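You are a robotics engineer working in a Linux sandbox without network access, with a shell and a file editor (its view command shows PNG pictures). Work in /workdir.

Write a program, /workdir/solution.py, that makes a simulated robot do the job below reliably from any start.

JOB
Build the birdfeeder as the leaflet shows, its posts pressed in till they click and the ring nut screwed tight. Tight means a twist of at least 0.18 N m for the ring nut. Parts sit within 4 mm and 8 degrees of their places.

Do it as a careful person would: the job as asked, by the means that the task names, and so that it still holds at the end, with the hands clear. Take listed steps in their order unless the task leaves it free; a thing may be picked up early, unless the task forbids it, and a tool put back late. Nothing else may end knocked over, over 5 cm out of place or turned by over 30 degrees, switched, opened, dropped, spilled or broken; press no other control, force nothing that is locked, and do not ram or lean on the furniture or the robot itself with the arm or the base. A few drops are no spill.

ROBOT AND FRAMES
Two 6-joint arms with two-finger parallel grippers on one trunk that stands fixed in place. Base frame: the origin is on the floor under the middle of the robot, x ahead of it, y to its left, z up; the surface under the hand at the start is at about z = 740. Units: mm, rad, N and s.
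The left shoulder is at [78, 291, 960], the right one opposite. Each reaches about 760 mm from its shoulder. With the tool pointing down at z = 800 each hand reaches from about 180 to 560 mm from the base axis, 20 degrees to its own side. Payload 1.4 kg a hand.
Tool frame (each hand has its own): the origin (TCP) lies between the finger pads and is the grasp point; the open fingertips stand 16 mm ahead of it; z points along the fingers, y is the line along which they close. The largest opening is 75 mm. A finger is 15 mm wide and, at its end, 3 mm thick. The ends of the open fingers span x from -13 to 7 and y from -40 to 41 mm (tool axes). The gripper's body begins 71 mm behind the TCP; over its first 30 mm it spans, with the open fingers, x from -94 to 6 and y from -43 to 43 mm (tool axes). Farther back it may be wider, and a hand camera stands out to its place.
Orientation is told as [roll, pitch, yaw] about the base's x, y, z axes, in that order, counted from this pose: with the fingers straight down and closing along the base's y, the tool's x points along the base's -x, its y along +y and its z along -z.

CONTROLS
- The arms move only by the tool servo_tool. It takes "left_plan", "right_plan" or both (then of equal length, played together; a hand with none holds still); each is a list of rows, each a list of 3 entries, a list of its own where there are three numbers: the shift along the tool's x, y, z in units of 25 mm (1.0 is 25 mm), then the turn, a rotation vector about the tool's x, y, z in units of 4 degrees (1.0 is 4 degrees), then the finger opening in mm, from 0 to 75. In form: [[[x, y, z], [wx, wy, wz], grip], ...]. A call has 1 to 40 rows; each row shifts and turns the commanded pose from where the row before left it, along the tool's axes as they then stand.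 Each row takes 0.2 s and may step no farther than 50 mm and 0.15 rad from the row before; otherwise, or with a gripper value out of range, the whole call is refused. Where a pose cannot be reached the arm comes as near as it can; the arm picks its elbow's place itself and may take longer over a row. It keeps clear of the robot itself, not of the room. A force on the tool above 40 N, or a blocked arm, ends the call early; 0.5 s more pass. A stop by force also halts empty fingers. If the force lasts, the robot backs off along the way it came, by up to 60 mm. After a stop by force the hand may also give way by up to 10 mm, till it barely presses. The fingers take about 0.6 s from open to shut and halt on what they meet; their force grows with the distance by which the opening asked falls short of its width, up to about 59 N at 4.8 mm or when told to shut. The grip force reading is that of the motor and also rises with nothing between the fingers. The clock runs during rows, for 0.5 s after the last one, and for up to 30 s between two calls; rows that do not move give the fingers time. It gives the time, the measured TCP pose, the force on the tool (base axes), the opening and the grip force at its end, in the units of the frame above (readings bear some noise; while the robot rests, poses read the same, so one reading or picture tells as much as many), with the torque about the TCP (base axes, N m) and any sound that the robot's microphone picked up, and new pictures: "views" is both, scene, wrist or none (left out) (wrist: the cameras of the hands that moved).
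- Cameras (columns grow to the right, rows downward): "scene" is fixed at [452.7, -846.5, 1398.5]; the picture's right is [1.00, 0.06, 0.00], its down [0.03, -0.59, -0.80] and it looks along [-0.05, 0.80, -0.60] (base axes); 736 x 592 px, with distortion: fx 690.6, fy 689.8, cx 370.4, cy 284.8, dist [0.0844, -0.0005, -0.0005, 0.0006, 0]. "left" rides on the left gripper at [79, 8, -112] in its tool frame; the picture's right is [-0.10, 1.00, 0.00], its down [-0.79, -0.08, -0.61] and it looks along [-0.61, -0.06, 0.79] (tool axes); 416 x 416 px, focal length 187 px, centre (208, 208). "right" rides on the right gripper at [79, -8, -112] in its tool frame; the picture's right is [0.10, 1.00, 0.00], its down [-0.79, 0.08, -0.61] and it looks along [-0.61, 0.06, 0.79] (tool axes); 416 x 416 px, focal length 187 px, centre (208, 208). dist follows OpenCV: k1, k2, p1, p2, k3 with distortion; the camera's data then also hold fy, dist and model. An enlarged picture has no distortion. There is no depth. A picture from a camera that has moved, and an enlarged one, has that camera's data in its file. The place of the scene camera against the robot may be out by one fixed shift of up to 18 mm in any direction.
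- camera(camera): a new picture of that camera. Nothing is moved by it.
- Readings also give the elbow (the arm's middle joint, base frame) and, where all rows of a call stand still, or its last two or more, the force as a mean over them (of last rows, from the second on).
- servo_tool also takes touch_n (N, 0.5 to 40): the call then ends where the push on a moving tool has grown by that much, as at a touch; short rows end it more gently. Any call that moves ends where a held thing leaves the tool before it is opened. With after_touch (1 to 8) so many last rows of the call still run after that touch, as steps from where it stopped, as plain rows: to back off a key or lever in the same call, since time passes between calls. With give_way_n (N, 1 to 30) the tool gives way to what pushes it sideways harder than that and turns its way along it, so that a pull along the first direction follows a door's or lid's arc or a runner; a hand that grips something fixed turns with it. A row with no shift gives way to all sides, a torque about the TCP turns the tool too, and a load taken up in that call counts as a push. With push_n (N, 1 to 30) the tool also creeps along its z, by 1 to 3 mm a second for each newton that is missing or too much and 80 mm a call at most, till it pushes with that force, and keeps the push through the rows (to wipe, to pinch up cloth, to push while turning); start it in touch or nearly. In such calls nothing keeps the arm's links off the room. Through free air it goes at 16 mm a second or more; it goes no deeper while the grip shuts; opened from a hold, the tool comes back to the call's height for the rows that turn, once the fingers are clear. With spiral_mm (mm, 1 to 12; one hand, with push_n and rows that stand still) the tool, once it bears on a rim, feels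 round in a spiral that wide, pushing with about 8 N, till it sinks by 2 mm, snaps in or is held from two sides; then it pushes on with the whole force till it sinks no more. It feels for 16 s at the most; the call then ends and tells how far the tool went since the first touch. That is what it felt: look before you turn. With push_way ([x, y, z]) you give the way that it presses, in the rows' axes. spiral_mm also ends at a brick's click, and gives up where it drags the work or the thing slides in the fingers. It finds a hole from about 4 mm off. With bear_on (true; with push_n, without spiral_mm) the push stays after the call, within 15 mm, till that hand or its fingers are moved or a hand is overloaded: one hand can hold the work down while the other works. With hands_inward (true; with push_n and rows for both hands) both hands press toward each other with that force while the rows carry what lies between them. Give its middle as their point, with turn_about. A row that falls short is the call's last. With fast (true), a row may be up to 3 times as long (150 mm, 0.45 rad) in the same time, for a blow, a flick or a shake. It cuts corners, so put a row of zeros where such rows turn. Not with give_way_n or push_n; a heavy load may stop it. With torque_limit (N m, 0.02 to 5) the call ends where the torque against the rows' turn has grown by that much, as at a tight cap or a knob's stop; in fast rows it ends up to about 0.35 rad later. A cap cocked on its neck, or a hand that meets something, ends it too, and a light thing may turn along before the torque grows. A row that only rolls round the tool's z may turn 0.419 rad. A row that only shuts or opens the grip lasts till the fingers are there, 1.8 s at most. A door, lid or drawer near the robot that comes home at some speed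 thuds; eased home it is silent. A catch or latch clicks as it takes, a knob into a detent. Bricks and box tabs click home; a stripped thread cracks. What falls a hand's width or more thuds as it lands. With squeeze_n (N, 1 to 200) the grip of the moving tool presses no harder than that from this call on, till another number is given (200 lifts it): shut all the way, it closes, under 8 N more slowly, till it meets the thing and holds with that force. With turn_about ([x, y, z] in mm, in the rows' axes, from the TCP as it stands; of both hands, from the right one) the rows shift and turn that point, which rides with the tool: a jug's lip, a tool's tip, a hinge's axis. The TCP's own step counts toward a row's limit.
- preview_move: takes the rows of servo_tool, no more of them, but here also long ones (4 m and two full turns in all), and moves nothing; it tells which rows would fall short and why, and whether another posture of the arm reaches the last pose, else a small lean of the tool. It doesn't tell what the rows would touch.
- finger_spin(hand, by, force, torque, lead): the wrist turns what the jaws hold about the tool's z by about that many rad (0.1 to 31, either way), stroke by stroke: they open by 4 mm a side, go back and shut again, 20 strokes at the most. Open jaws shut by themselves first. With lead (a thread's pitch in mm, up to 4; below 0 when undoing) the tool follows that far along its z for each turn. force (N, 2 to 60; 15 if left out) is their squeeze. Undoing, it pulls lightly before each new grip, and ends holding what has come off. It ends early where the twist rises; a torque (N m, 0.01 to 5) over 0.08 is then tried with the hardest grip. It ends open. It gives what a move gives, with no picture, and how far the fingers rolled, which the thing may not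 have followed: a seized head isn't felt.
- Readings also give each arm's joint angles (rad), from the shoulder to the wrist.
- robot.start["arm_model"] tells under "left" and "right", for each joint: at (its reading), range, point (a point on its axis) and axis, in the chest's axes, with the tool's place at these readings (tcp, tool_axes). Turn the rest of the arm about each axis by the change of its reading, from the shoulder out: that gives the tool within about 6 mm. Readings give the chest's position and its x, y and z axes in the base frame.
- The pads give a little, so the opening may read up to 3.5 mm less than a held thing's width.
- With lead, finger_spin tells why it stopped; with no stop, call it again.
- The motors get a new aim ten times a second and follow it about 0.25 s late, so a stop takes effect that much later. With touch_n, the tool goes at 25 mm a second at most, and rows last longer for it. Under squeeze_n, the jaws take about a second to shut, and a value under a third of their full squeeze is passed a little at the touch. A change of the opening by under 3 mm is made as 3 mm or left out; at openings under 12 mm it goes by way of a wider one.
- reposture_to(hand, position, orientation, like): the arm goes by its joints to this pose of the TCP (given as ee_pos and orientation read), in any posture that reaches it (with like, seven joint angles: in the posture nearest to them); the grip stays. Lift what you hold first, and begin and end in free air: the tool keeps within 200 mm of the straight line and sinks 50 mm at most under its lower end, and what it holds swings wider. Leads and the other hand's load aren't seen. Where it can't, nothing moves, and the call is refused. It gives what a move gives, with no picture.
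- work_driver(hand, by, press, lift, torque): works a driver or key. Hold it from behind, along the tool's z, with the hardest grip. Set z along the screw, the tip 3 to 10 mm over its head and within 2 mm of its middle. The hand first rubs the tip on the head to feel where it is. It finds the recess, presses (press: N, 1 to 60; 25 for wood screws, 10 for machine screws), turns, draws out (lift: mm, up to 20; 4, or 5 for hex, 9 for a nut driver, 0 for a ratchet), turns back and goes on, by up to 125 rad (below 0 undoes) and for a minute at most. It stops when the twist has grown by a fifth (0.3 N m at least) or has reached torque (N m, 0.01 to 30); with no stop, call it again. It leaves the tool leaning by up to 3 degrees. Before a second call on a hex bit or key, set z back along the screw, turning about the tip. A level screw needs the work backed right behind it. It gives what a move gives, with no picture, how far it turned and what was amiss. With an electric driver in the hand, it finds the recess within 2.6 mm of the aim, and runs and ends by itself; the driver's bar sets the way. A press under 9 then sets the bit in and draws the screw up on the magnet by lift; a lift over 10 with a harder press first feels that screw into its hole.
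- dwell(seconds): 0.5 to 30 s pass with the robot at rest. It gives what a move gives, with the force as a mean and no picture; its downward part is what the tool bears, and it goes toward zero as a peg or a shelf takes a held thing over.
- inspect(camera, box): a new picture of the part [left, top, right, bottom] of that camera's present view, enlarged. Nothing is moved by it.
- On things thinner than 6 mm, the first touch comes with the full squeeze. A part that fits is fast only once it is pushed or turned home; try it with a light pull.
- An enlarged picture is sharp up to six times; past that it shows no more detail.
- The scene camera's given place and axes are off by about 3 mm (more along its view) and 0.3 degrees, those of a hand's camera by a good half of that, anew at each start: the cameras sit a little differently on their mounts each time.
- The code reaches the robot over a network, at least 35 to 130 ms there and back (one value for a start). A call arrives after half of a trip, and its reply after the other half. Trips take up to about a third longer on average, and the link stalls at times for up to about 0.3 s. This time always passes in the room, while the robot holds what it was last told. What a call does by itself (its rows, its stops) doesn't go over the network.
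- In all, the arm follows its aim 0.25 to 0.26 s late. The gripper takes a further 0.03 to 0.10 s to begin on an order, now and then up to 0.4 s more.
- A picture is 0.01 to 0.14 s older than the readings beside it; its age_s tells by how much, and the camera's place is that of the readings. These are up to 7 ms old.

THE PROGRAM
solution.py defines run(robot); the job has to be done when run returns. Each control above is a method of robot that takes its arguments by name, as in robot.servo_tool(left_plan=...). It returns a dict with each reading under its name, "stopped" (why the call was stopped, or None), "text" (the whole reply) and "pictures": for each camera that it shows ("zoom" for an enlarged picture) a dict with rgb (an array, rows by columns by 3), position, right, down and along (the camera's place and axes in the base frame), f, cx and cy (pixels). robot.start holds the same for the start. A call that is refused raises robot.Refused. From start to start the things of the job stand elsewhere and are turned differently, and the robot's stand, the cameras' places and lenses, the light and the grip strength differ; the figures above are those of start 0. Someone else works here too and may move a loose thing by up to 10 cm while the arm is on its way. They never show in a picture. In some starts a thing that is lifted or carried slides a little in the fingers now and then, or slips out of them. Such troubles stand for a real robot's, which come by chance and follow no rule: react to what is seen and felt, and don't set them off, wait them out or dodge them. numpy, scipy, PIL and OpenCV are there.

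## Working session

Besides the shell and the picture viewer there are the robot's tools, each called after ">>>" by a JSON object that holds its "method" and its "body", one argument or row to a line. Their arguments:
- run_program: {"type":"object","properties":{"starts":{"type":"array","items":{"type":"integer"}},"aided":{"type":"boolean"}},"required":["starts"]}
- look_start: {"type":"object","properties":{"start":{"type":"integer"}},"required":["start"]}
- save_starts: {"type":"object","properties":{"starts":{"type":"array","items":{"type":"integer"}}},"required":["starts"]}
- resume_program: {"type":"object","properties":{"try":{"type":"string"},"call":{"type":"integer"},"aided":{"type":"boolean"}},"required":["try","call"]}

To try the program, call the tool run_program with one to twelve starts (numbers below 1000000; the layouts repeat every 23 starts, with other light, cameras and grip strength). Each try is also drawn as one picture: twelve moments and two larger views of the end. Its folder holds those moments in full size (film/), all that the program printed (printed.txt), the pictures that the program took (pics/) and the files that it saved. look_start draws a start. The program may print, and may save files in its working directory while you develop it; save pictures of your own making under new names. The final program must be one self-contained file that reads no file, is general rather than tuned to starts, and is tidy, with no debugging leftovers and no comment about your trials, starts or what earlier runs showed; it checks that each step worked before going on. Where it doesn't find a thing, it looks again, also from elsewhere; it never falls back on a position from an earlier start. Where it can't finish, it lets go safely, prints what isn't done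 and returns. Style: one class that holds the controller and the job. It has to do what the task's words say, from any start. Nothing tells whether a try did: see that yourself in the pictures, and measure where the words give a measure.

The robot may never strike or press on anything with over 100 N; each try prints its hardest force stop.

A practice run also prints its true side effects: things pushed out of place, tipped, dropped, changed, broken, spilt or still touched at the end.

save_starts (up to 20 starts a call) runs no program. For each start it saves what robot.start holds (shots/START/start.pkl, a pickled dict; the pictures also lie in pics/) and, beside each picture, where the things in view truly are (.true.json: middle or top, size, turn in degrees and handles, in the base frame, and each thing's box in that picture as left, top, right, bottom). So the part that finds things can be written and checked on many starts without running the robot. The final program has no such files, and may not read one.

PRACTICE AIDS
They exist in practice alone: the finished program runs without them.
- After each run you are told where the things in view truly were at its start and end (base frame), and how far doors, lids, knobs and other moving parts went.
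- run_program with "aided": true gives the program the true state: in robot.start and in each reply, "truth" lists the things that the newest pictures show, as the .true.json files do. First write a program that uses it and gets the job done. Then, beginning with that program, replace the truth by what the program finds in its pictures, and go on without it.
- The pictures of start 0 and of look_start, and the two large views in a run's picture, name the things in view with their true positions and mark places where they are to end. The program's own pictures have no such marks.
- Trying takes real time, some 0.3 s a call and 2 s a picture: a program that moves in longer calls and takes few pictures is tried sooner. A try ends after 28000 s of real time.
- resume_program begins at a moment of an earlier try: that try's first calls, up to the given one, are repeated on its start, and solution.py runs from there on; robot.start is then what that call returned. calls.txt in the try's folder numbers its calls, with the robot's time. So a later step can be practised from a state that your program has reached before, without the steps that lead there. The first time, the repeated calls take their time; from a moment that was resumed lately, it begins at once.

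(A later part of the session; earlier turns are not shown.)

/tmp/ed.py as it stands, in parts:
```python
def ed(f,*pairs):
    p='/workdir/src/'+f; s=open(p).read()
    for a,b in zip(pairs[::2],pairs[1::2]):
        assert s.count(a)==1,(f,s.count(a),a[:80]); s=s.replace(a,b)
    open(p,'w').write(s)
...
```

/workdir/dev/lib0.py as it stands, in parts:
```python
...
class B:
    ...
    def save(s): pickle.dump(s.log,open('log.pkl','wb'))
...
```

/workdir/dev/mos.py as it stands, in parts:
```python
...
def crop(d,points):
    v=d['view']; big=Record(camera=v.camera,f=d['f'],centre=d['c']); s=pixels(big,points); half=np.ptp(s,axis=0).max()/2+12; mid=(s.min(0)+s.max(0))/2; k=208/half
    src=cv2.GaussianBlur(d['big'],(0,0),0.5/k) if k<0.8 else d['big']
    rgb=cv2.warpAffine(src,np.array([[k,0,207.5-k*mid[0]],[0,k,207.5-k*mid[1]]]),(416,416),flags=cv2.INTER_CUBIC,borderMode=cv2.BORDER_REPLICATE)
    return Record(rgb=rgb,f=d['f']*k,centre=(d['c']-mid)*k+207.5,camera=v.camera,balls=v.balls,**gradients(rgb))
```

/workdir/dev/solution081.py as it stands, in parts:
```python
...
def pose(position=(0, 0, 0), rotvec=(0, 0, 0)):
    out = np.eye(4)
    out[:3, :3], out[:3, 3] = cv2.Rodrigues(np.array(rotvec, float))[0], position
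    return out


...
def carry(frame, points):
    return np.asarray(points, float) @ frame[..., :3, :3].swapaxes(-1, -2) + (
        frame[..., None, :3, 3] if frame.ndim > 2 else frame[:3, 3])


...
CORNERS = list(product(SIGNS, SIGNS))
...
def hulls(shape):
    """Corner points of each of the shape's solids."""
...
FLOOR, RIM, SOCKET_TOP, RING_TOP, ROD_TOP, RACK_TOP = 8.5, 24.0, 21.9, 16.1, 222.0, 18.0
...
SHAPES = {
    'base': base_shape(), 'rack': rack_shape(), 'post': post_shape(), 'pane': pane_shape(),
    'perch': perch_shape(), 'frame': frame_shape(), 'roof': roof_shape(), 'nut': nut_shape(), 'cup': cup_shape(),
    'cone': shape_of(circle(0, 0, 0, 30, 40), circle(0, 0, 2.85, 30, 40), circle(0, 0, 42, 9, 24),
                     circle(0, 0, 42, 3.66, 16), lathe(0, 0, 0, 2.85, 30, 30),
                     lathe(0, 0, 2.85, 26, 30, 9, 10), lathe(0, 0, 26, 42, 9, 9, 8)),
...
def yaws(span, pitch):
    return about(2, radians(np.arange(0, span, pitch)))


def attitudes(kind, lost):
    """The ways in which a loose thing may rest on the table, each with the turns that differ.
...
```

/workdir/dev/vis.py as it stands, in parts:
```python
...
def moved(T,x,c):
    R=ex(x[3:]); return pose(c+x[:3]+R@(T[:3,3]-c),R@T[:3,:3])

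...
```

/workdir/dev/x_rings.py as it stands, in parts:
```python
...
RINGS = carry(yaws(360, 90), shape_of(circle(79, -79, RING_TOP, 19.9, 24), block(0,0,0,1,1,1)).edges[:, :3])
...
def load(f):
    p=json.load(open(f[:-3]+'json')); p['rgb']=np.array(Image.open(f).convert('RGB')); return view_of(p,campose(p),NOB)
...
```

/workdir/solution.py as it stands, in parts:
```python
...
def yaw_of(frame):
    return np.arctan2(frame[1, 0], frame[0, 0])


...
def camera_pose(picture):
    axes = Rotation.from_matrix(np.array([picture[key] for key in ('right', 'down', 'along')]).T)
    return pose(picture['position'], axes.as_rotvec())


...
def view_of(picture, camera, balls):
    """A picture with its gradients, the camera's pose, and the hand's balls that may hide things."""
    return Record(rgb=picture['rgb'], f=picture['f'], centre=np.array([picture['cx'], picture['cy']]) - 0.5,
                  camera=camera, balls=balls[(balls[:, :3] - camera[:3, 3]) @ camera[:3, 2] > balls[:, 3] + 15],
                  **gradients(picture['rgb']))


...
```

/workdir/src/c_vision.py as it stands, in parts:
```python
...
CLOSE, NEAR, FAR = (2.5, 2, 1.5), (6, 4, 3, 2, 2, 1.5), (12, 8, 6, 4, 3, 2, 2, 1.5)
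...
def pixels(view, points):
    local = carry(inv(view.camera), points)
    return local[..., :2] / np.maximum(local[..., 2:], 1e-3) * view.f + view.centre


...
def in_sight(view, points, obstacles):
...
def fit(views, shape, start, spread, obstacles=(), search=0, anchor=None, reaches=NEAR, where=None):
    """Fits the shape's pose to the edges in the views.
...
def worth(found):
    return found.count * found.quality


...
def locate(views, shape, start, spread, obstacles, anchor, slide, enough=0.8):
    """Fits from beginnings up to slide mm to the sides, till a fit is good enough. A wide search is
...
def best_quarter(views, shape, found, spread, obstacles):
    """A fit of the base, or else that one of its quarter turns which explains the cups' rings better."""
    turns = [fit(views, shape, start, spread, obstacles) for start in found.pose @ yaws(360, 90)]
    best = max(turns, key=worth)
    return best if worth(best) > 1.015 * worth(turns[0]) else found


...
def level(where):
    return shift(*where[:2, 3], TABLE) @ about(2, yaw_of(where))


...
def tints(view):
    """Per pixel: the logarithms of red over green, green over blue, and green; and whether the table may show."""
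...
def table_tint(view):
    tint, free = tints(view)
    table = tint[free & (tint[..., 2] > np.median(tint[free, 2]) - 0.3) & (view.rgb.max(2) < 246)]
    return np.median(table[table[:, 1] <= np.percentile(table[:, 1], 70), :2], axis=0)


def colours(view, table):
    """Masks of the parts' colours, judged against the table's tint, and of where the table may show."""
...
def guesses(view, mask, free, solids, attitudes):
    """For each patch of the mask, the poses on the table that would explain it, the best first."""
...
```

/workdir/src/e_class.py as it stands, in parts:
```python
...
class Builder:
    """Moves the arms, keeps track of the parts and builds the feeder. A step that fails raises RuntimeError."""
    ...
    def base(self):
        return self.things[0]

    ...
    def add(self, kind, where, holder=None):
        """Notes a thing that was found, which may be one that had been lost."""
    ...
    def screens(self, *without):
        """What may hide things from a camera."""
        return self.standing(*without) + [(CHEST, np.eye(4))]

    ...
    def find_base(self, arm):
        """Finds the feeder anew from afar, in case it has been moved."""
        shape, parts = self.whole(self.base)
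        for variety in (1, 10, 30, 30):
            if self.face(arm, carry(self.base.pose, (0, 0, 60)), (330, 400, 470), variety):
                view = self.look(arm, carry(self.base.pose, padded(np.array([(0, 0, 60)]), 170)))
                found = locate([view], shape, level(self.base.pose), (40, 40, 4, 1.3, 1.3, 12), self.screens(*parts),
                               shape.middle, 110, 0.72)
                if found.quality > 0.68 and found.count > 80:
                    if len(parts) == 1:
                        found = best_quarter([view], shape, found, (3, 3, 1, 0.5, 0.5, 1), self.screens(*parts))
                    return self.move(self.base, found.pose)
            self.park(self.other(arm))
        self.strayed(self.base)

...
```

```bash
cd /workdir; cat > dev/x_rings3.py <<'EOF'
import sys
__name__='x'
exec(open('/workdir/dev/x_rings.py').read())
import warnings; warnings.simplefilter('ignore')
sh=SHAPES['base']; DATA=[]
for d in sum((sorted(glob.glob('/workdir/runs/%s*'%a)) for a in sys.argv[1:]),[]):
    fs=sorted((f for f in glob.glob(d+'/pics/*.png')),key=lambda f:int(f.split('/')[-1].split('_')[0]))[3:42]
    table=None; bp=None
    for f in fs:
        v=load(f)
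        if 'zoom' not in f: table=table_tint(v); continue
        if table is None: continue
        if bp is None:
            masks,free=colours(v,table)
            g=guesses(v,masks['base'],free,hulls(sh),attitudes('base',[]))
            if not g: continue
            b=max((fit([v],sh,s,(12,12,10,3,3,8),(),14,reaches=FAR) for s in g[0][0].pose@yaws(360,90)),key=proof)
            b=best_quarter([v],sh,b,(12,12,10,3,3,8),())
            if b.quality>0.68: bp=level(b.pose)
        elif not in_sight(v,bp[None,:3,3],()).all(): continue
        else: b=locate([v],sh,bp,(20,20,20,4,4,4),(),sh.middle,28,0.7)
        if b.quality<0.68: continue
        w=[worth(fit([v],sh,s,(3,3,1,.5,.5,1),())) for s in b.pose@yaws(360,90)]
        DATA.append((f,b.pose,b.quality,w))
pickle.dump(DATA,open('/tmp/rings%s.pkl'%sys.argv[1],'wb'))
EOF
(timeout 250 python3 dev/x_rings3.py 081 > /tmp/r1.txt 2>&1 &) ; timeout 250 python3 dev/x_rings3.py 082; sleep 8; cat /tmp/r1.txt
cat > dev/x_rings4.py <<'EOF'
__name__='x'
exec(open('/workdir/dev/x_rings.py').read())
import warnings; warnings.simplefilter('ignore')
sh=SHAPES['base']
DATA=pickle.load(open('/tmp/rings081.pkl','rb'))+pickle.load(open('/tmp/rings082.pkl','rb'))
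def votes(view,where):
    redness=tints(view)[0][...,0]
    def at(points):
        points=carry(where,points)
        x,y=np.int32(pixels(view,points[in_sight(view,points,[(sh,where)])])+0.5).T
        return redness[y,x]
    wood=np.median(at(carry(yaws(360,90),np.linspace((-107,107,RIM+1),(107,107,RIM+1),12)).reshape(-1,3)))
    return np.array([np.clip((wood-at(ring+(0,0,0.5)))/0.2-1,-1,1).sum() for ring in RINGS])
rows=[]
for f,P,q,w in DATA:
    v=load(f); vo=votes(v,P); s=vo+np.roll(vo,1)
    whole=in_sight(v,carry(P,[(100*i,100*j,20) for i,j in CORNERS]),()).sum()
    rows.append((w[0]/max(w[1:]),s[0]-s[1:].max(),whole,q,f[14:],vo.round()))
print('by edges'); [print(*r) for r in sorted(rows,key=lambda r:r[0])[:12]]
print('by colour'); [print(*r) for r in sorted(rows,key=lambda r:r[1])[:14]]
for k in (2,3,4):
    a=np.array([r[:2] for r in rows if r[2]==k]); print(k,len(a),np.percentile(a,[0,2,10,50],axis=0).T.round(3).tolist())
EOF
python3 dev/x_rings4.py
```

```text
by edges
0.9690174446575722 6.388832 3 0.7107438016528925 082_start178/pics/108_zoom.png [ -1. -11.  -8.   6.]
0.9726344111447413 13.923902 3 0.8127272727272727 082_start150/pics/081_zoom.png [  3. -14. -15.   0.]
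0.9883262128398215 8.74473 3 0.7377717391304348 081_start155/pics/109_zoom.png [ -2. -11. -11.   3.]
0.9939420848832247 11.163559 4 0.7212903225806452 081_start161/pics/057_zoom.png [ -4. -11. -15.   4.]
0.9959655143376906 9.845383 4 0.7283018867924528 082_start165/pics/032_zoom.png [-12. -14. -22.  14.]
0.9983638082596937 14.126158 3 0.7199211045364892 081_start131/pics/060_zoom.png [ 10. -14. -18.   0.]
1.0004256066035477 11.0 2 0.8754266211604096 081_start148/pics/079_zoom.png [  1. -11. -17.   0.]
1.0013790952751755 8.141348 2 0.7229551451187335 081_start155/pics/046_zoom.png [  8. -16.   0.   0.]
1.0034620314419624 12.0 3 0.8238255033557047 082_start135/pics/110_zoom.png [  4. -12. -11.   0.]
1.0057691021473374 8.829174 3 0.6882591093117408 081_start166/pics/076_zoom.png [  5. -16.  -7.  -7.]
1.0092523601802177 8.9359455 4 0.6879895561357703 081_start166/pics/078_zoom.png [  5. -16.  -4.  -7.]
1.0093102021998728 12.0 3 0.8336192109777015 082_start134/pics/091_zoom.png [  3. -12. -15.   0.]
by colour
1.0348275933872144 -6.9426627 3 0.6818181818181818 082_start135/pics/062_zoom.png [  5.   7. -21.   0.]
1.0346708308955503 -0.4460354 3 0.8021015761821366 082_start163/pics/056_zoom.png [ 7.  0. -6. -0.]
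1.0583239304088286 -0.38742828 4 0.8404118404118404 082_start162/pics/009_zoom.png [  4. -16.   5.   9.]
1.034789839439664 -0.04473114 3 0.8029315960912052 082_start137/pics/057_zoom.png [ 5.  0. -6. -0.]
1.0291544277648883 2.996829 4 0.6828025477707006 082_start137/pics/060_zoom.png [  2. -14.  -3. -11.]
1.0731001105453544 5.250847 4 0.873485868102288 082_start162/pics/008_zoom.png [ 14. -16.   8.  16.]
0.9690174446575722 6.388832 3 0.7107438016528925 082_start178/pics/108_zoom.png [ -1. -11.  -8.   6.]
1.0876511007135101 7.306465 2 0.7427101200686106 081_start129/pics/042_zoom.png [  4. -13.  -3.   2.]
1.0465769033297752 7.527036 3 0.8246376811594203 081_start144/pics/036_zoom.png [ 10. -14.  -9.  -6.]
1.0013790952751755 8.141348 2 0.7229551451187335 081_start155/pics/046_zoom.png [  8. -16.   0.   0.]
1.0282405684644036 8.427432 4 0.8032786885245902 082_start150/pics/035_zoom.png [  1. -14. -20.  -6.]
0.9883262128398215 8.74473 3 0.7377717391304348 081_start155/pics/109_zoom.png [ -2. -11. -11.   3.]
1.0057691021473374 8.829174 3 0.6882591093117408 081_start166/pics/076_zoom.png [  5. -16.  -7.  -7.]
1.0092523601802177 8.9359455 4 0.6879895561357703 081_start166/pics/078_zoom.png [  5. -16.  -4.  -7.]
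2 14 [[1.0, 1.001, 1.004, 1.031], [7.306, 7.524, 8.511, 12.177]]
3 140 [[0.969, 0.996, 1.035, 1.079], [-6.943, 4.973, 15.704, 30.526]]
4 263 [[0.994, 1.022, 1.04, 1.065], [-0.387, 10.162, 22.396, 29.062]]
```

```bash
cd /workdir; python3 - <<'EOF'
exec(open('/workdir/dev/ed.py').read())
ed('e_class.py','''                    if len(parts) == 1:
''','''                    corners = carry(found.pose, [(100 * i, 100 * j, RIM) for i, j in CORNERS])
                    if len(parts) == 1 and in_sight(view, corners, self.screens(*parts)).all():
''','''"""Finds the feeder anew from afar, in case it has been moved."""''','''"""Finds the feeder anew from afar, in case it has been moved. A bare base that is in full view
        also shows on which side its rings are."""''')
EOF
./build.sh; awk 'length>120' solution.py; python3 -m pyflakes solution.py 2>/dev/null; grep -n -A22 "def find_base" solution.py; python3 - <<'EOF'
import sys,pickle,json,glob
sys.path.insert(0,'/workdir')
from solution import *
from PIL import Image
DATA=pickle.load(open('/tmp/rings082.pkl','rb'))
f,P,q,w=[d for d in DATA if 'start135/pics/102' in d[0]][0]
p=json.load(open(f[:-3]+'json')); p['rgb']=np.array(Image.open(f).convert('RGB')); v=view_of(p,camera_pose(p),np.zeros((0,4)))
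class R: start=pickle.load(open(sorted(glob.glob('/workdir/shots/*/start.pkl'))[0],'rb')); Refused=KeyError
for T in yaws(360,90):
    b=Builder(R); b.add('base',P@T); b.face=lambda *a:True; b.look=lambda *a:v
    b.find_base(b.arms[1]); print(round(np.degrees(yaw_of(P@T))),'->',round(np.degrees(yaw_of(b.base.pose))))
EOF
cp solution.py dev/solution083.py; cp -r src dev/src083
```

```text
2424 solution.py
1552:    def find_base(self, arm):
1553-        """Finds the feeder anew from afar, in case it has been moved. A bare base that is in full view
1554-        also shows on which side its rings are."""
1555-        shape, parts = self.whole(self.base)
1556-        for variety in (1, 10, 30, 30):
1557-            if self.face(arm, carry(self.base.pose, (0, 0, 60)), (330, 400, 470), variety):
1558-                view = self.look(arm, carry(self.base.pose, padded(np.array([(0, 0, 60)]), 170)))
1559-                found = locate([view], shape, level(self.base.pose), (40, 40, 4, 1.3, 1.3, 12), self.screens(*parts),
1560-                               shape.middle, 110, 0.72)
1561-                if found.quality > 0.68 and found.count > 80:
1562-                    corners = carry(found.pose, [(100 * i, 100 * j, RIM) for i, j in CORNERS])
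1563-                    if len(parts) == 1 and in_sight(view, corners, self.screens(*parts)).all():
1564-                        found = best_quarter([view], shape, found, (3, 3, 1, 0.5, 0.5, 1), self.screens(*parts))
1565-                    return self.move(self.base, found.pose)
1566-            self.park(self.other(arm))
1567-        self.strayed(self.base)
1568-
1569-    def survey(self):
1570-        """Finds the parts, and calibrates both arms against the base."""
1571-        self.datum = None
1572-        for arm in self.arms:
1573-            arm.model, arm.mount, arm.sightings = arm.plain, arm.first_mount, []
1574-            self.park(arm)
-90 -> -90
0 -> -90
90 -> -90
-180 -> -90
```

>>> {"method": "run_program", "body": {
  "starts": [135,169,200,201,202,203,204,205,206,207,208,209]
}}

```text
start 135: the program ran to its end; ended at 1504 s after 998 calls; force stops 0; side effects: none; picture: runs/083_start135/film.png
truly, at the start (base frame, mm): birdfeeder base middle [428.0, 15.0, 851.0], turned -90.0 degrees; seed cone middle [532.0, 182.0, 761.0], turned 175.0 degrees; amber pane middle [468.0, -225.0, 798.0], turned -90.0 degrees; bird perch middle [250.0, -331.0, 761.0], turned 68.0 degrees; amber pane middle [468.0, -349.0, 798.0], turned -90.0 degrees; bird perch middle [598.0, -277.0, 761.0], turned -76.0 degrees; amber pane middle [416.0, -225.0, 798.0], turned -90.0 degrees; bird perch middle [312.0, -357.0, 765.0], turned -89.0 degrees; amber pane middle [416.0, -349.0, 798.0], turned -90.0 degrees; bird perch middle [418.0, -516.0, 761.0], turned -175.0 degrees; jelly cup middle [313.0, 224.0, 753.0], turned 88.0 degrees; jelly cup middle [258.0, 152.0, 753.0], turned 43.0 degrees; top frame middle [305.0, 442.0, 746.0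], turned 1.0 degrees; birdfeeder roof middle [553.0, 409.0, 773.0], turned -42.0 degrees; roof washer middle [376.0, 293.0, 742.0], turned -18.0 degrees; corner post middle [525.0, -181.0, 812.0], turned -90.0 degrees
truly, at the end (base frame, mm): birdfeeder base middle [428.0, 13.0, 851.0], turned -93.0 degrees; seed cone middle [427.0, 13.0, 769.0], turned 142.0 degrees; amber pane middle [383.0, 15.0, 818.0], turned -93.0 degrees; bird perch middle [534.0, 9.0, 769.0], turned 87.0 degrees; amber pane middle [425.0, -31.0, 818.0], turned -3.0 degrees; bird perch middle [320.0, 18.0, 769.0], turned 87.0 degrees; bird perch middle [432.0, 120.0, 769.0], turned -3.0 degrees; amber pane middle [429.0, 58.0, 818.0], turned -2.0 degrees; bird perch middle [422.0, -93.0, 769.0], turned 177.0 degrees; jelly cup middle [352.0, 95.0, 761.0], turned -4.0 degrees; jelly cup middle [345.0, -63.0, 761.0], turned -5.0 degrees; birdfeeder roof middle [427.0, 13.0, 913.0], turned -94.0 degrees; roof washer middle [427.0, 13.0, 948.0], turned -157.0 degrees; corner post middle [380.0, -30.0, 816.0], turned -93.0 degrees; corner post middle [470.0, -34.0, 816.0], turned -92.0 degrees; corner post middle [474.0, 56.0, 816.0], turned -94.0 degrees
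The birdfeeder is built.

start 169: the program ran to its end; ended at 1528 s after 990 calls; force stops 0; side effects: none; picture: runs/083_start169/film.png
truly, at the start (base frame, mm): birdfeeder base middle [450.0, 31.0, 851.0], turned -98.0 degrees; seed cone middle [521.0, 257.0, 761.0], turned 84.0 degrees; amber pane middle [515.0, -195.0, 798.0], turned -92.0 degrees; bird perch middle [273.0, -85.0, 761.0], turned 61.0 degrees; amber pane middle [510.0, -319.0, 798.0], turned -92.0 degrees; bird perch middle [278.0, -211.0, 761.0], turned 86.0 degrees; amber pane middle [463.0, -193.0, 798.0], turned -92.0 degrees; bird perch middle [263.0, 55.0, 761.0], turned 66.0 degrees; amber pane middle [458.0, -317.0, 798.0], turned -92.0 degrees; bird perch middle [329.0, -374.0, 761.0], turned 101.0 degrees; jelly cup middle [271.0, 173.0, 753.0], turned 8.0 degrees; jelly cup middle [358.0, 204.0, 753.0], turned -118.0 degrees; top frame middle [304.0, 397.0, 746.0], turned -9.0 degrees; birdfeeder roof middle [505.0, 429.0, 773.0], turned -154.0 degrees; roof washer middle [384.0, 271.0, 742.0], turned 107.0 degrees; corner post middle [574.0, -154.0, 812.0], turned -92.0 degrees
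truly, at the end (base frame, mm): birdfeeder base middle [452.0, 40.0, 851.0], turned -125.0 degrees; amber pane middle [426.0, 3.0, 818.0], turned 145.0 degrees; bird perch middle [512.0, 128.0, 769.0], turned 145.0 degrees; amber pane middle [415.0, 65.0, 818.0], turned 55.0 degrees; bird perch middle [391.0, -48.0, 769.0], turned -35.0 degrees; amber pane middle [477.0, 77.0, 818.0], turned 145.0 degrees; bird perch middle [540.0, -21.0, 769.0], turned 55.0 degrees; bird perch middle [364.0, 101.0, 769.0], turned -125.0 degrees; jelly cup middle [431.0, 150.0, 761.0], turned 115.0 degrees; birdfeeder roof middle [452.0, 39.0, 913.0], turned 144.0 degrees; roof washer middle [451.0, 40.0, 948.0], turned -34.0 degrees; corner post middle [389.0, 29.0, 816.0], turned -35.0 degrees; corner post middle [441.0, 103.0, 816.0], turned -125.0 degrees; corner post middle [514.0, 51.0, 816.0], turned -33.0 degrees; corner post middle [463.0, -23.0, 816.0], turned -35.0 degrees; ring nut middle [451.0, 40.0, 973.0], turned -156.0 degrees
The birdfeeder is built.

start 200: the program ran to its end; ended at 1592 s after 996 calls; force stops 0; side effects: none; picture: runs/083_start200/film.png
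truly, at the start (base frame, mm): birdfeeder base middle [435.0, -50.0, 851.0], turned -90.0 degrees; seed cone middle [267.0, 51.0, 761.0], turned -95.0 degrees; amber pane middle [483.0, -286.0, 798.0], turned -90.0 degrees; bird perch middle [257.0, -467.0, 761.0], turned -119.0 degrees; amber pane middle [483.0, -410.0, 798.0], turned -90.0 degrees; bird perch middle [350.0, -516.0, 761.0], turned 118.0 degrees; amber pane middle [431.0, -285.0, 798.0], turned -90.0 degrees; bird perch middle [608.0, -260.0, 761.0], turned 85.0 degrees; amber pane middle [431.0, -409.0, 798.0], turned -90.0 degrees; bird perch middle [486.0, -524.0, 761.0], turned -177.0 degrees; jelly cup middle [593.0, 44.0, 753.0], turned -2.0 degrees; jelly cup middle [598.0, -150.0, 753.0], turned -142.0 degrees; top frame middle [290.0, 325.0, 746.0], turned -86.0 degrees; birdfeeder roof middle [497.0, 217.0, 773.0], turned -12.0 degrees; roof washer middle [283.0, 116.0, 742.0], turned 11.0 degrees; corner post middle [541.0, -243.0, 812.0], turned -90.0 degrees
truly, at the end (base frame, mm): birdfeeder base middle [436.0, -54.0, 851.0], turned -89.0 degrees; amber pane middle [391.0, -55.0, 818.0], turned -89.0 degrees; bird perch middle [543.0, -51.0, 769.0], turned 91.0 degrees; amber pane middle [437.0, -98.0, 818.0], turned 1.0 degrees; amber pane middle [481.0, -52.0, 818.0], turned -89.0 degrees; bird perch middle [329.0, -56.0, 769.0], turned 91.0 degrees; amber pane middle [435.0, -9.0, 818.0], turned 1.0 degrees; bird perch middle [439.0, -161.0, 769.0], turned -179.0 degrees; jelly cup middle [355.0, 24.0, 761.0], turned -31.0 degrees; jelly cup middle [359.0, -134.0, 761.0], turned -142.0 degrees; top frame middle [436.0, -54.0, 880.0], turned -89.0 degrees; birdfeeder roof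 middle [436.0, -55.0, 913.0], turned 1.0 degrees; roof washer middle [437.0, -55.0, 948.0], turned -33.0 degrees; corner post middle [482.0, -98.0, 816.0], turned 1.0 degrees; corner post middle [480.0, -8.0, 816.0], turned -88.0 degrees; corner post middle [390.0, -10.0, 816.0], turned -88.0 degrees
Setback: the roof was not where it had been.
Setback: the roof does not sit well.
The birdfeeder is built.

start 201: the program ran to its end; ended at 1475 s after 998 calls; force stops 0; side effects: none; picture: runs/083_start201/film.png
truly, at the start (base frame, mm): birdfeeder base middle [481.0, 0.0, 851.0], turned -90.0 degrees; seed cone middle [508.0, 186.0, 761.0], turned -112.0 degrees; amber pane middle [490.0, -238.0, 798.0], turned -94.0 degrees; bird perch middle [385.0, -222.0, 765.0], turned -94.0 degrees; amber pane middle [481.0, -362.0, 798.0], turned -94.0 degrees; bird perch middle [610.0, -252.0, 761.0], turned -93.0 degrees; amber pane middle [439.0, -234.0, 798.0], turned -94.0 degrees; bird perch middle [305.0, 75.0, 761.0], turned 126.0 degrees; amber pane middle [429.0, -358.0, 798.0], turned -94.0 degrees; bird perch middle [729.0, -374.0, 761.0], turned -108.0 degrees; jelly cup middle [649.0, 86.0, 753.0], turned 87.0 degrees; jelly cup middle [355.0, 163.0, 753.0], turned -149.0 degrees; top frame middle [367.0, 428.0, 746.0], turned 106.0 degrees; birdfeeder roof middle [578.0, 358.0, 773.0], turned 64.0 degrees; roof washer middle [289.0, 166.0, 742.0], turned 125.0 degrees; corner post middle [551.0, -200.0, 812.0], turned -94.0 degrees
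truly, at the end (base frame, mm): birdfeeder base middle [478.0, 2.0, 851.0], turned -92.0 degrees; amber pane middle [433.0, 3.0, 818.0], turned -92.0 degrees; amber pane middle [477.0, -43.0, 818.0], turned -2.0 degrees; bird perch middle [475.0, -105.0, 769.0], turned 178.0 degrees; bird perch middle [585.0, -1.0, 769.0], turned 88.0 degrees; bird perch middle [371.0, 5.0, 769.0], turned -92.0 degrees; jelly cup middle [396.0, -75.0, 761.0], turned -146.0 degrees; top frame middle [478.0, 1.0, 880.0], turned -2.0 degrees; birdfeeder roof middle [479.0, 1.0, 913.0], turned -2.0 degrees; roof washer middle [477.0, 2.0, 948.0], turned -177.0 degrees; corner post middle [432.0, -42.0, 816.0], turned -92.0 degrees; ring nut middle [478.0, 1.0, 973.0], turned -66.0 degrees; parts holder middle [438.0, -296.0, 749.0], turned -94.0 degrees
Setback: the frame was not where it had been.
The birdfeeder is built.

start 202: the program ran to its end; ended at 1532 s after 1002 calls; force stops 0; side effects: none; picture: runs/083_start202/film.png
truly, at the start (base frame, mm): birdfeeder base middle [517.0, 70.0, 851.0], turned -178.0 degrees; seed cone middle [513.0, 254.0, 761.0], turned -97.0 degrees; amber pane middle [500.0, -190.0, 798.0], turned -95.0 degrees; bird perch middle [396.0, -172.0, 765.0], turned -95.0 degrees; amber pane middle [489.0, -314.0, 798.0], turned -95.0 degrees; bird perch middle [623.0, -166.0, 761.0], turned 86.0 degrees; amber pane middle [449.0, -185.0, 798.0], turned -95.0 degrees; bird perch middle [342.0, 35.0, 761.0], turned 124.0 degrees; amber pane middle [437.0, -309.0, 798.0], turned -95.0 degrees; bird perch middle [270.0, -345.0, 761.0], turned -88.0 degrees; jelly cup middle [644.0, 275.0, 753.0], turned -39.0 degrees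; jelly cup middle [379.0, 249.0, 753.0], turned 53.0 degrees; top frame middle [304.0, 467.0, 746.0], turned 126.0 degrees; birdfeeder roof middle [503.0, 393.0, 773.0], turned 88.0 degrees; roof washer middle [266.0, 76.0, 742.0], turned -143.0 degrees; corner post middle [561.0, -153.0, 812.0], turned -95.0 degrees
truly, at the end (base frame, mm): birdfeeder base middle [488.0, 74.0, 851.0], turned 175.0 degrees; amber pane middle [491.0, 119.0, 818.0], turned -5.0 degrees; bird perch middle [497.0, 181.0, 769.0], turned -4.0 degrees; amber pane middle [485.0, 29.0, 818.0], turned 175.0 degrees; bird perch middle [382.0, 83.0, 769.0], turned 85.0 degrees; amber pane middle [533.0, 71.0, 818.0], turned -94.0 degrees; amber pane middle [442.0, 78.0, 818.0], turned -95.0 degrees; bird perch middle [595.0, 66.0, 769.0], turned -95.0 degrees; jelly cup middle [415.0, 159.0, 761.0], turned -87.0 degrees; jelly cup middle [572.0, 147.0, 761.0], turned 19.0 degrees; birdfeeder roof middle [488.0, 75.0, 913.0], turned 86.0 degrees; roof washer middle [487.0, 74.0, 948.0], turned -40.0 degrees; corner post middle [536.0, 116.0, 816.0], turned 176.0 degrees; corner post middle [439.0, 33.0, 816.0], turned -95.0 degrees; corner post middle [446.0, 123.0, 816.0], turned -94.0 degrees; corner post middle [529.0, 26.0, 816.0], turned -4.0 degrees
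The birdfeeder is built.

start 203: the program ran to its end; ended at 1444 s after 974 calls; force stops 0; side effects: none; picture: runs/083_start203/film.png
truly, at the start (base frame, mm): birdfeeder base middle [435.0, 0.0, 851.0], turned -90.0 degrees; seed cone middle [511.0, 164.0, 761.0], turned 0.0 degrees; amber pane middle [473.0, -233.0, 798.0], turned -90.0 degrees; bird perch middle [255.0, -106.0, 761.0], turned -140.0 degrees; amber pane middle [473.0, -357.0, 798.0], turned -90.0 degrees; bird perch middle [661.0, -364.0, 761.0], turned -12.0 degrees; amber pane middle [421.0, -233.0, 798.0], turned -90.0 degrees; bird perch middle [613.0, -282.0, 761.0], turned 135.0 degrees; amber pane middle [421.0, -357.0, 798.0], turned -90.0 degrees; bird perch middle [572.0, -511.0, 761.0], turned -165.0 degrees; jelly cup middle [363.0, 167.0, 753.0], turned -31.0 degrees; jelly cup middle [279.0, 1.0, 753.0], turned -97.0 degrees; top frame middle [320.0, 369.0, 746.0], turned -15.0 degrees; birdfeeder roof middle [528.0, 339.0, 773.0], turned -118.0 degrees; roof washer middle [246.0, 56.0, 742.0], turned 175.0 degrees; corner post middle [530.0, -190.0, 812.0], turned -90.0 degrees
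truly, at the end (base frame, mm): birdfeeder base middle [434.0, -1.0, 851.0], turned -93.0 degrees; seed cone middle [433.0, -1.0, 769.0], turned -31.0 degrees; amber pane middle [389.0, 1.0, 818.0], turned -93.0 degrees; bird perch middle [439.0, 106.0, 769.0], turned 177.0 degrees; amber pane middle [431.0, -46.0, 818.0], turned -3.0 degrees; bird perch middle [327.0, 5.0, 769.0], turned 87.0 degrees; amber pane middle [478.0, -3.0, 818.0], turned -93.0 degrees; bird perch middle [428.0, -108.0, 769.0], turned 177.0 degrees; amber pane middle [436.0, 44.0, 818.0], turned -3.0 degrees; bird perch middle [541.0, -6.0, 769.0], turned -93.0 degrees; jelly cup middle [350.0, -76.0, 761.0], turned -130.0 degrees; birdfeeder roof middle [433.0, 0.0, 913.0], turned 176.0 degrees; roof washer middle [433.0, -2.0, 948.0], turned 141.0 degrees; corner post middle [386.0, -44.0, 816.0], turned -93.0 degrees; corner post middle [476.0, -48.0, 816.0], turned -4.0 degrees; corner post middle [481.0, 42.0, 816.0], turned -93.0 degrees
The birdfeeder is built.

start 204: the program ran to its end; ended at 1605 s after 1106 calls; force stops 0; side effects: none; picture: runs/083_start204/film.png
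truly, at the start (base frame, mm): birdfeeder base middle [428.0, 15.0, 851.0], turned -90.0 degrees; seed cone middle [532.0, 182.0, 761.0], turned 175.0 degrees; amber pane middle [468.0, -225.0, 798.0], turned -90.0 degrees; bird perch middle [250.0, -331.0, 761.0], turned 68.0 degrees; amber pane middle [468.0, -349.0, 798.0], turned -90.0 degrees; bird perch middle [598.0, -277.0, 761.0], turned -76.0 degrees; amber pane middle [416.0, -225.0, 798.0], turned -90.0 degrees; bird perch middle [312.0, -357.0, 765.0], turned -89.0 degrees; amber pane middle [416.0, -349.0, 798.0], turned -90.0 degrees; bird perch middle [418.0, -516.0, 761.0], turned -175.0 degrees; jelly cup middle [313.0, 224.0, 753.0], turned 88.0 degrees; jelly cup middle [258.0, 152.0, 753.0], turned 43.0 degrees; top frame middle [305.0, 442.0, 746.0], turned 1.0 degrees; birdfeeder roof middle [553.0, 409.0, 773.0], turned -42.0 degrees; roof washer middle [376.0, 293.0, 742.0], turned -18.0 degrees; corner post middle [525.0, -181.0, 812.0], turned -90.0 degrees
truly, at the end (base frame, mm): birdfeeder base middle [435.0, 23.0, 851.0], turned -99.0 degrees; seed cone middle [435.0, 22.0, 769.0], turned 140.0 degrees; amber pane middle [391.0, 29.0, 818.0], turned -99.0 degrees; bird perch middle [541.0, 6.0, 769.0], turned 81.0 degrees; amber pane middle [428.0, -22.0, 818.0], turned -9.0 degrees; bird perch middle [329.0, 39.0, 769.0], turned 81.0 degrees; bird perch middle [451.0, 128.0, 769.0], turned -9.0 degrees; amber pane middle [442.0, 67.0, 818.0], turned -9.0 degrees; bird perch middle [419.0, -83.0, 769.0], turned 171.0 degrees; jelly cup middle [369.0, 113.0, 761.0], turned -11.0 degrees; jelly cup middle [346.0, -44.0, 761.0], turned -11.0 degrees; birdfeeder roof middle [434.0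, 23.0, 913.0], turned -100.0 degrees; roof washer middle [435.0, 22.0, 948.0], turned -150.0 degrees; corner post middle [384.0, -15.0, 816.0], turned -98.0 degrees; corner post middle [473.0, -29.0, 816.0], turned -99.0 degrees; corner post middle [487.0, 60.0, 816.0], turned -100.0 degrees
Setback: the nut cannot be seen on the rod.
The birdfeeder is built.

start 205: the program ran to its end; ended at 1580 s after 1016 calls; force stops 0; side effects: none; picture: runs/083_start205/film.png
truly, at the start (base frame, mm): birdfeeder base middle [471.0, -54.0, 851.0], turned -84.0 degrees; seed cone middle [595.0, 156.0, 761.0], turned -79.0 degrees; amber pane middle [523.0, -283.0, 798.0], turned -90.0 degrees; bird perch middle [307.0, -247.0, 761.0], turned 129.0 degrees; amber pane middle [523.0, -407.0, 798.0], turned -90.0 degrees; bird perch middle [331.0, -417.0, 761.0], turned -73.0 degrees; amber pane middle [471.0, -283.0, 798.0], turned -90.0 degrees; bird perch middle [289.0, -6.0, 761.0], turned 57.0 degrees; amber pane middle [471.0, -407.0, 798.0], turned -90.0 degrees; bird perch middle [664.0, -359.0, 761.0], turned 49.0 degrees; jelly cup middle [481.0, 185.0, 753.0], turned 21.0 degrees; jelly cup middle [645.0, 2.0, 753.0], turned 108.0 degrees; top frame middle [364.0, 276.0, 746.0], turned 82.0 degrees; birdfeeder roof middle [560.0, 359.0, 773.0], turned 16.0 degrees; roof washer middle [520.0, 118.0, 742.0], turned -60.0 degrees; corner post middle [580.0, -240.0, 812.0], turned -90.0 degrees
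truly, at the end (base frame, mm): birdfeeder base middle [470.0, -52.0, 851.0], turned -87.0 degrees; seed cone middle [469.0, -53.0, 769.0], turned -87.0 degrees; amber pane middle [425.0, -55.0, 818.0], turned -87.0 degrees; amber pane middle [471.0, -97.0, 818.0], turned 3.0 degrees; bird perch middle [475.0, -159.0, 769.0], turned 3.0 degrees; amber pane middle [467.0, -7.0, 818.0], turned -177.0 degrees; bird perch middle [577.0, -47.0, 769.0], turned 93.0 degrees; amber pane middle [515.0, -50.0, 818.0], turned 93.0 degrees; bird perch middle [363.0, -57.0, 769.0], turned 93.0 degrees; jelly cup middle [394.0, -135.0, 761.0], turned -35.0 degrees; jelly cup middle [387.0, 23.0, 761.0], turned 114.0 degrees; birdfeeder roof middle [470.0, -52.0, 913.0], turned 6.0 degrees; roof washer middle [470.0, -53.0, 948.0], turned -113.0 degrees; corner post middle [517.0, -95.0, 816.0], turned 3.0 degrees; corner post middle [512.0, -5.0, 816.0], turned -88.0 degrees; corner post middle [427.0, -99.0, 816.0], turned -87.0 degrees
The birdfeeder is built.

start 206: the program ran to its end; ended at 2096 s after 1406 calls; force stops 0; side effects: none; picture: runs/083_start206/film.png
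truly, at the start (base frame, mm): birdfeeder base middle [506.0, 143.0, 851.0], turned 91.0 degrees; seed cone middle [301.0, 299.0, 761.0], turned 76.0 degrees; amber pane middle [473.0, -83.0, 798.0], turned -90.0 degrees; bird perch middle [244.0, -199.0, 761.0], turned 45.0 degrees; amber pane middle [473.0, -207.0, 798.0], turned -90.0 degrees; bird perch middle [363.0, -357.0, 746.0], turned -16.0 degrees; amber pane middle [421.0, -83.0, 798.0], turned -90.0 degrees; bird perch middle [294.0, -30.0, 761.0], turned -134.0 degrees; amber pane middle [421.0, -207.0, 798.0], turned -90.0 degrees; bird perch middle [477.0, -374.0, 761.0], turned -146.0 degrees; jelly cup middle [564.0, 395.0, 753.0], turned -159.0 degrees; jelly cup middle [277.0, 64.0, 753.0], turned -108.0 degrees; top frame middle [398.0, 572.0, 746.0], turned 31.0 degrees; birdfeeder roof middle [609.0, 538.0, 773.0], turned 3.0 degrees; roof washer middle [578.0, 317.0, 742.0], turned 106.0 degrees; corner post middle [530.0, -40.0, 812.0], turned -90.0 degrees
truly, at the end (base frame, mm): birdfeeder base middle [467.0, 145.0, 851.0], turned 92.0 degrees; seed cone middle [467.0, 145.0, 769.0], turned 123.0 degrees; amber pane middle [466.0, 190.0, 818.0], turned 2.0 degrees; bird perch middle [360.0, 141.0, 769.0], turned 92.0 degrees; amber pane middle [422.0, 143.0, 818.0], turned -88.0 degrees; bird perch middle [464.0, 252.0, 769.0], turned 2.0 degrees; amber pane middle [512.0, 146.0, 818.0], turned -88.0 degrees; bird perch middle [574.0, 149.0, 769.0], turned -88.0 degrees; amber pane middle [468.0, 100.0, 818.0], turned -178.0 degrees; bird perch middle [471.0, 38.0, 769.0], turned -178.0 degrees; jelly cup middle [543.0, 225.0, 761.0], turned 23.0 degrees; jelly cup middle [549.0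, 69.0, 763.0], turned 119.0 degrees; top frame middle [344.0, 656.0, 746.0], turned 33.0 degrees; birdfeeder roof middle [609.0, 538.0, 773.0], turned 3.0 degrees; roof washer middle [578.0, 317.0, 742.0], turned 106.0 degrees; corner post middle [514.0, 101.0, 816.0], turned 3.0 degrees
Setback: the frame cannot be found.
Setback: a frame cannot be found.
Setback: a frame cannot be found.
Setback: a frame cannot be found.
Setback: a frame cannot be found.
Setback: a frame cannot be found.
Setback: a frame cannot be found.
Not done: 1 of the parts "frame" not put in; 1 of the parts "roof" not put in; 1 of the parts "washer" not put in; 1 of the parts "nut" not put in; the ring nut is not screwed tight.

start 207: the program ran to its end; ended at 1420 s after 939 calls; force stops 0; side effects: none; picture: runs/083_start207/film.png
truly, at the start (base frame, mm): birdfeeder base middle [435.0, 100.0, 851.0], turned -90.0 degrees; seed cone middle [310.0, 356.0, 761.0], turned 91.0 degrees; amber pane middle [468.0, -137.0, 798.0], turned -91.0 degrees; bird perch middle [251.0, -178.0, 761.0], turned -146.0 degrees; amber pane middle [467.0, -261.0, 798.0], turned -91.0 degrees; bird perch middle [589.0, 35.0, 761.0], turned -104.0 degrees; amber pane middle [416.0, -137.0, 798.0], turned -91.0 degrees; bird perch middle [252.0, 0.0, 761.0], turned -43.0 degrees; amber pane middle [415.0, -261.0, 798.0], turned -91.0 degrees; bird perch middle [654.0, -365.0, 761.0], turned -112.0 degrees; jelly cup middle [609.0, 178.0, 753.0], turned 144.0 degrees; jelly cup middle [259.0, 202.0, 753.0], turned -123.0 degrees; top frame middle [291.0, 491.0, 746.0], turned -169.0 degrees; birdfeeder roof middle [606.0, 424.0, 773.0], turned -77.0 degrees; roof washer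 middle [252.0, 98.0, 742.0], turned 177.0 degrees; corner post middle [526.0, -95.0, 812.0], turned -91.0 degrees
truly, at the end (base frame, mm): birdfeeder base middle [437.0, 100.0, 851.0], turned -90.0 degrees; amber pane middle [437.0, 145.0, 818.0], turned 0.0 degrees; bird perch middle [437.0, 207.0, 769.0], turned 0.0 degrees; amber pane middle [391.0, 100.0, 818.0], turned -90.0 degrees; bird perch middle [436.0, -7.0, 769.0], turned 180.0 degrees; amber pane middle [482.0, 100.0, 818.0], turned -90.0 degrees; amber pane middle [436.0, 55.0, 818.0], turned 180.0 degrees; bird perch middle [330.0, 101.0, 769.0], turned -90.0 degrees; jelly cup middle [359.0, 180.0, 761.0], turned 147.0 degrees; birdfeeder roof middle [437.0, 100.0, 913.0], turned -90.0 degrees; roof washer middle [437.0, 100.0, 948.0], turned -123.0 degrees; corner post middle [482.0, 144.0, 816.0], turned -180.0 degrees; corner post middle [391.0, 55.0, 816.0], turned -1.0 degrees; corner post middle [392.0, 145.0, 816.0], turned -90.0 degrees; corner post middle [481.0, 55.0, 816.0], turned 0.0 degrees; ring nut middle [437.0, 100.0, 973.0], turned -44.0 degrees
The birdfeeder is built.

start 208: the program ran to its end; ended at 2632 s after 1610 calls; force stops 0; side effects: none; picture: runs/083_start208/film.png
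truly, at the start (base frame, mm): birdfeeder base middle [513.0, 71.0, 851.0], turned -102.0 degrees; seed cone middle [531.0, 294.0, 761.0], turned -78.0 degrees; amber pane middle [523.0, -183.0, 798.0], turned -90.0 degrees; bird perch middle [415.0, -94.0, 761.0], turned -174.0 degrees; amber pane middle [523.0, -307.0, 798.0], turned -90.0 degrees; bird perch middle [513.0, -497.0, 761.0], turned 49.0 degrees; amber pane middle [471.0, -183.0, 798.0], turned -90.0 degrees; bird perch middle [651.0, -195.0, 761.0], turned 116.0 degrees; amber pane middle [471.0, -307.0, 798.0], turned -90.0 degrees; bird perch middle [315.0, -86.0, 761.0], turned -103.0 degrees; jelly cup middle [318.0, 60.0, 753.0], turned 82.0 degrees; jelly cup middle [390.0, 266.0, 753.0], turned 48.0 degrees; top frame middle [362.0, 489.0, 746.0], turned -22.0 degrees; birdfeeder roof middle [603.0, 452.0, 773.0], turned 88.0 degrees; roof washer middle [329.0, 297.0, 742.0], turned 50.0 degrees; corner post middle [580.0, -140.0, 812.0], turned -90.0 degrees
truly, at the end (base frame, mm): birdfeeder base middle [485.0, 76.0, 851.0], turned -110.0 degrees; amber pane middle [442.0, 91.0, 818.0], turned 70.0 degrees; amber pane middle [500.0, 119.0, 818.0], turned -20.0 degrees; bird perch middle [384.0, 111.0, 769.0], turned -109.0 degrees; bird perch middle [520.0, 177.0, 769.0], turned -19.0 degrees; jelly cup middle [384.0, 28.0, 761.0], turned -162.0 degrees; jelly cup middle [436.0, 177.0, 761.0], turned -63.0 degrees; birdfeeder roof middle [485.0, 77.0, 913.0], turned 69.0 degrees; roof washer middle [485.0, 77.0, 948.0], turned 89.0 degrees; corner post middle [543.0, 103.0, 816.0], turned -19.0 degrees; corner post middle [428.0, 49.0, 816.0], turned -19.0 degrees; corner post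 middle [458.0, 133.0, 816.0], turned -109.0 degrees; ring nut middle [485.0, 76.0, 973.0], turned -71.0 degrees; parts holder middle [475.0, -245.0, 749.0], turned -90.0 degrees
Setback: the right arm was stopped on its way.
Setback: the post cannot be found.
Setback: a post cannot be found.
Setback: a post cannot be found.
Setback: the nut did not come up with the hand.
The birdfeeder is built.

start 209: the program ran to its end; ended at 1394 s after 971 calls; force stops 0; side effects: none; picture: runs/083_start209/film.png
truly, at the start (base frame, mm): birdfeeder base middle [464.0, 138.0, 851.0], turned 79.0 degrees; seed cone middle [528.0, 373.0, 761.0], turned -154.0 degrees; amber pane middle [473.0, -83.0, 798.0], turned -90.0 degrees; bird perch middle [262.0, -297.0, 761.0], turned 49.0 degrees; amber pane middle [473.0, -207.0, 798.0], turned -90.0 degrees; bird perch middle [665.0, -298.0, 761.0], turned 84.0 degrees; amber pane middle [421.0, -83.0, 798.0], turned -90.0 degrees; bird perch middle [261.0, -111.0, 761.0], turned -34.0 degrees; amber pane middle [421.0, -207.0, 798.0], turned -90.0 degrees; bird perch middle [268.0, 27.0, 761.0], turned 42.0 degrees; jelly cup middle [233.0, 116.0, 753.0], turned 2.0 degrees; jelly cup middle [408.0, 349.0, 753.0], turned -97.0 degrees; top frame middle [293.0, 463.0, 746.0], turned 171.0 degrees; birdfeeder roof middle [526.0, 541.0, 773.0], turned -102.0 degrees; roof washer middle [263.0, 173.0, 742.0], turned -168.0 degrees; corner post middle [530.0, -40.0, 812.0], turned -90.0 degrees
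truly, at the end (base frame, mm): birdfeeder base middle [470.0, 136.0, 851.0], turned 79.0 degrees; amber pane middle [426.0, 144.0, 818.0], turned -101.0 degrees; bird perch middle [449.0, 31.0, 769.0], turned -11.0 degrees; amber pane middle [462.0, 91.0, 818.0], turned 169.0 degrees; bird perch middle [365.0, 156.0, 769.0], turned 78.0 degrees; amber pane middle [479.0, 180.0, 818.0], turned -11.0 degrees; amber pane middle [514.0, 127.0, 818.0], turned -101.0 degrees; bird perch middle [575.0, 115.0, 769.0], turned 79.0 degrees; jelly cup middle [533.0, 43.0, 761.0], turned -84.0 degrees; birdfeeder roof middle [471.0, 136.0, 913.0], turned 168.0 degrees; roof washer middle [469.0, 135.0, 948.0], turned -62.0 degrees; corner post middle [523.0, 171.0, 816.0], turned 169.0 degrees; corner post middle [435.0, 189.0, 816.0], turned -101.0 degrees; corner post middle [417.0, 100.0, 816.0], turned -11.0 degrees; corner post middle [505.0, 83.0, 816.0], turned -11.0 degrees; ring nut middle [470.0, 135.0, 973.0], turned -32.0 degrees
The birdfeeder is built.
```

```bash
cd /workdir; cmp solution.py dev/solution083.py && cmp solution.py runs/083_start200/solution.py && echo same; python3 - <<'EOF'
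import numpy as np
E={135:((428,13,-93),[(352,95),(345,-63)]),169:((452,40,-125),[(431,150)]),200:((436,-54,-89),[(355,24),(359,-134)]),
201:((478,2,-92),[(396,-75)]),202:((488,74,175),[(415,159),(572,147)]),203:((434,-1,-93),[(350,-76)]),
204:((435,23,-99),[(369,113),(346,-44)]),205:((470,-52,-87),[(394,-135),(387,23)]),206:((467,145,92),[(543,225),(549,69)]),
207:((437,100,-90),[(359,180)]),208:((485,76,-110),[(384,28),(436,177)]),209:((470,136,79),[(533,43)])}
for k,((x,y,a),C) in E.items():
    a=np.radians(a); R=np.array([[np.cos(a),np.sin(a)],[-np.sin(a),np.cos(a)]])
    print(k,[(R@(np.array(c)-(x,y))).round().tolist() for c in C],'(rings at +-79,-79)')
from PIL import Image, ImageDraw
import glob
ds=sorted(glob.glob('runs/083_*'))
W=Image.new('RGB',(4*450,3*450))
for i,d in enumerate(ds):
    f=sorted(glob.glob(d+'/film/*'))[-1]
    im=Image.open(f).convert('RGB').crop((170,20,470,320)).resize((450,450),Image.LANCZOS)
    ImageDraw.Draw(im).text((5,5),d[-3:],fill=(255,255,0))
    W.paste(im,((i%4)*450,(i//4)*450))
W.save('pics/end083.png')
EOF
```

```text
same
135 [[-78.0, -80.0], [80.0, -79.0]] (rings at +-79,-79)
169 [[-78.0, -80.0]] (rings at +-79,-79)
200 [[-79.0, -80.0], [79.0, -78.0]] (rings at +-79,-79)
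201 [[80.0, -79.0]] (rings at +-79,-79)
202 [[80.0, -78.0], [-77.0, -80.0]] (rings at +-79,-79)
203 [[79.0, -80.0]] (rings at +-79,-79)
204 [[-79.0, -79.0], [80.0, -77.0]] (rings at +-79,-79)
205 [[79.0, -80.0], [-79.0, -79.0]] (rings at +-79,-79)
206 [[77.0, -79.0], [-79.0, -79.0]] (rings at +-79,-79)
207 [[-80.0, -78.0]] (rings at +-79,-79)
208 [[80.0, -78.0], [-78.0, -81.0]] (rings at +-79,-79)
209 [[-79.0, -80.0]] (rings at +-79,-79)
```

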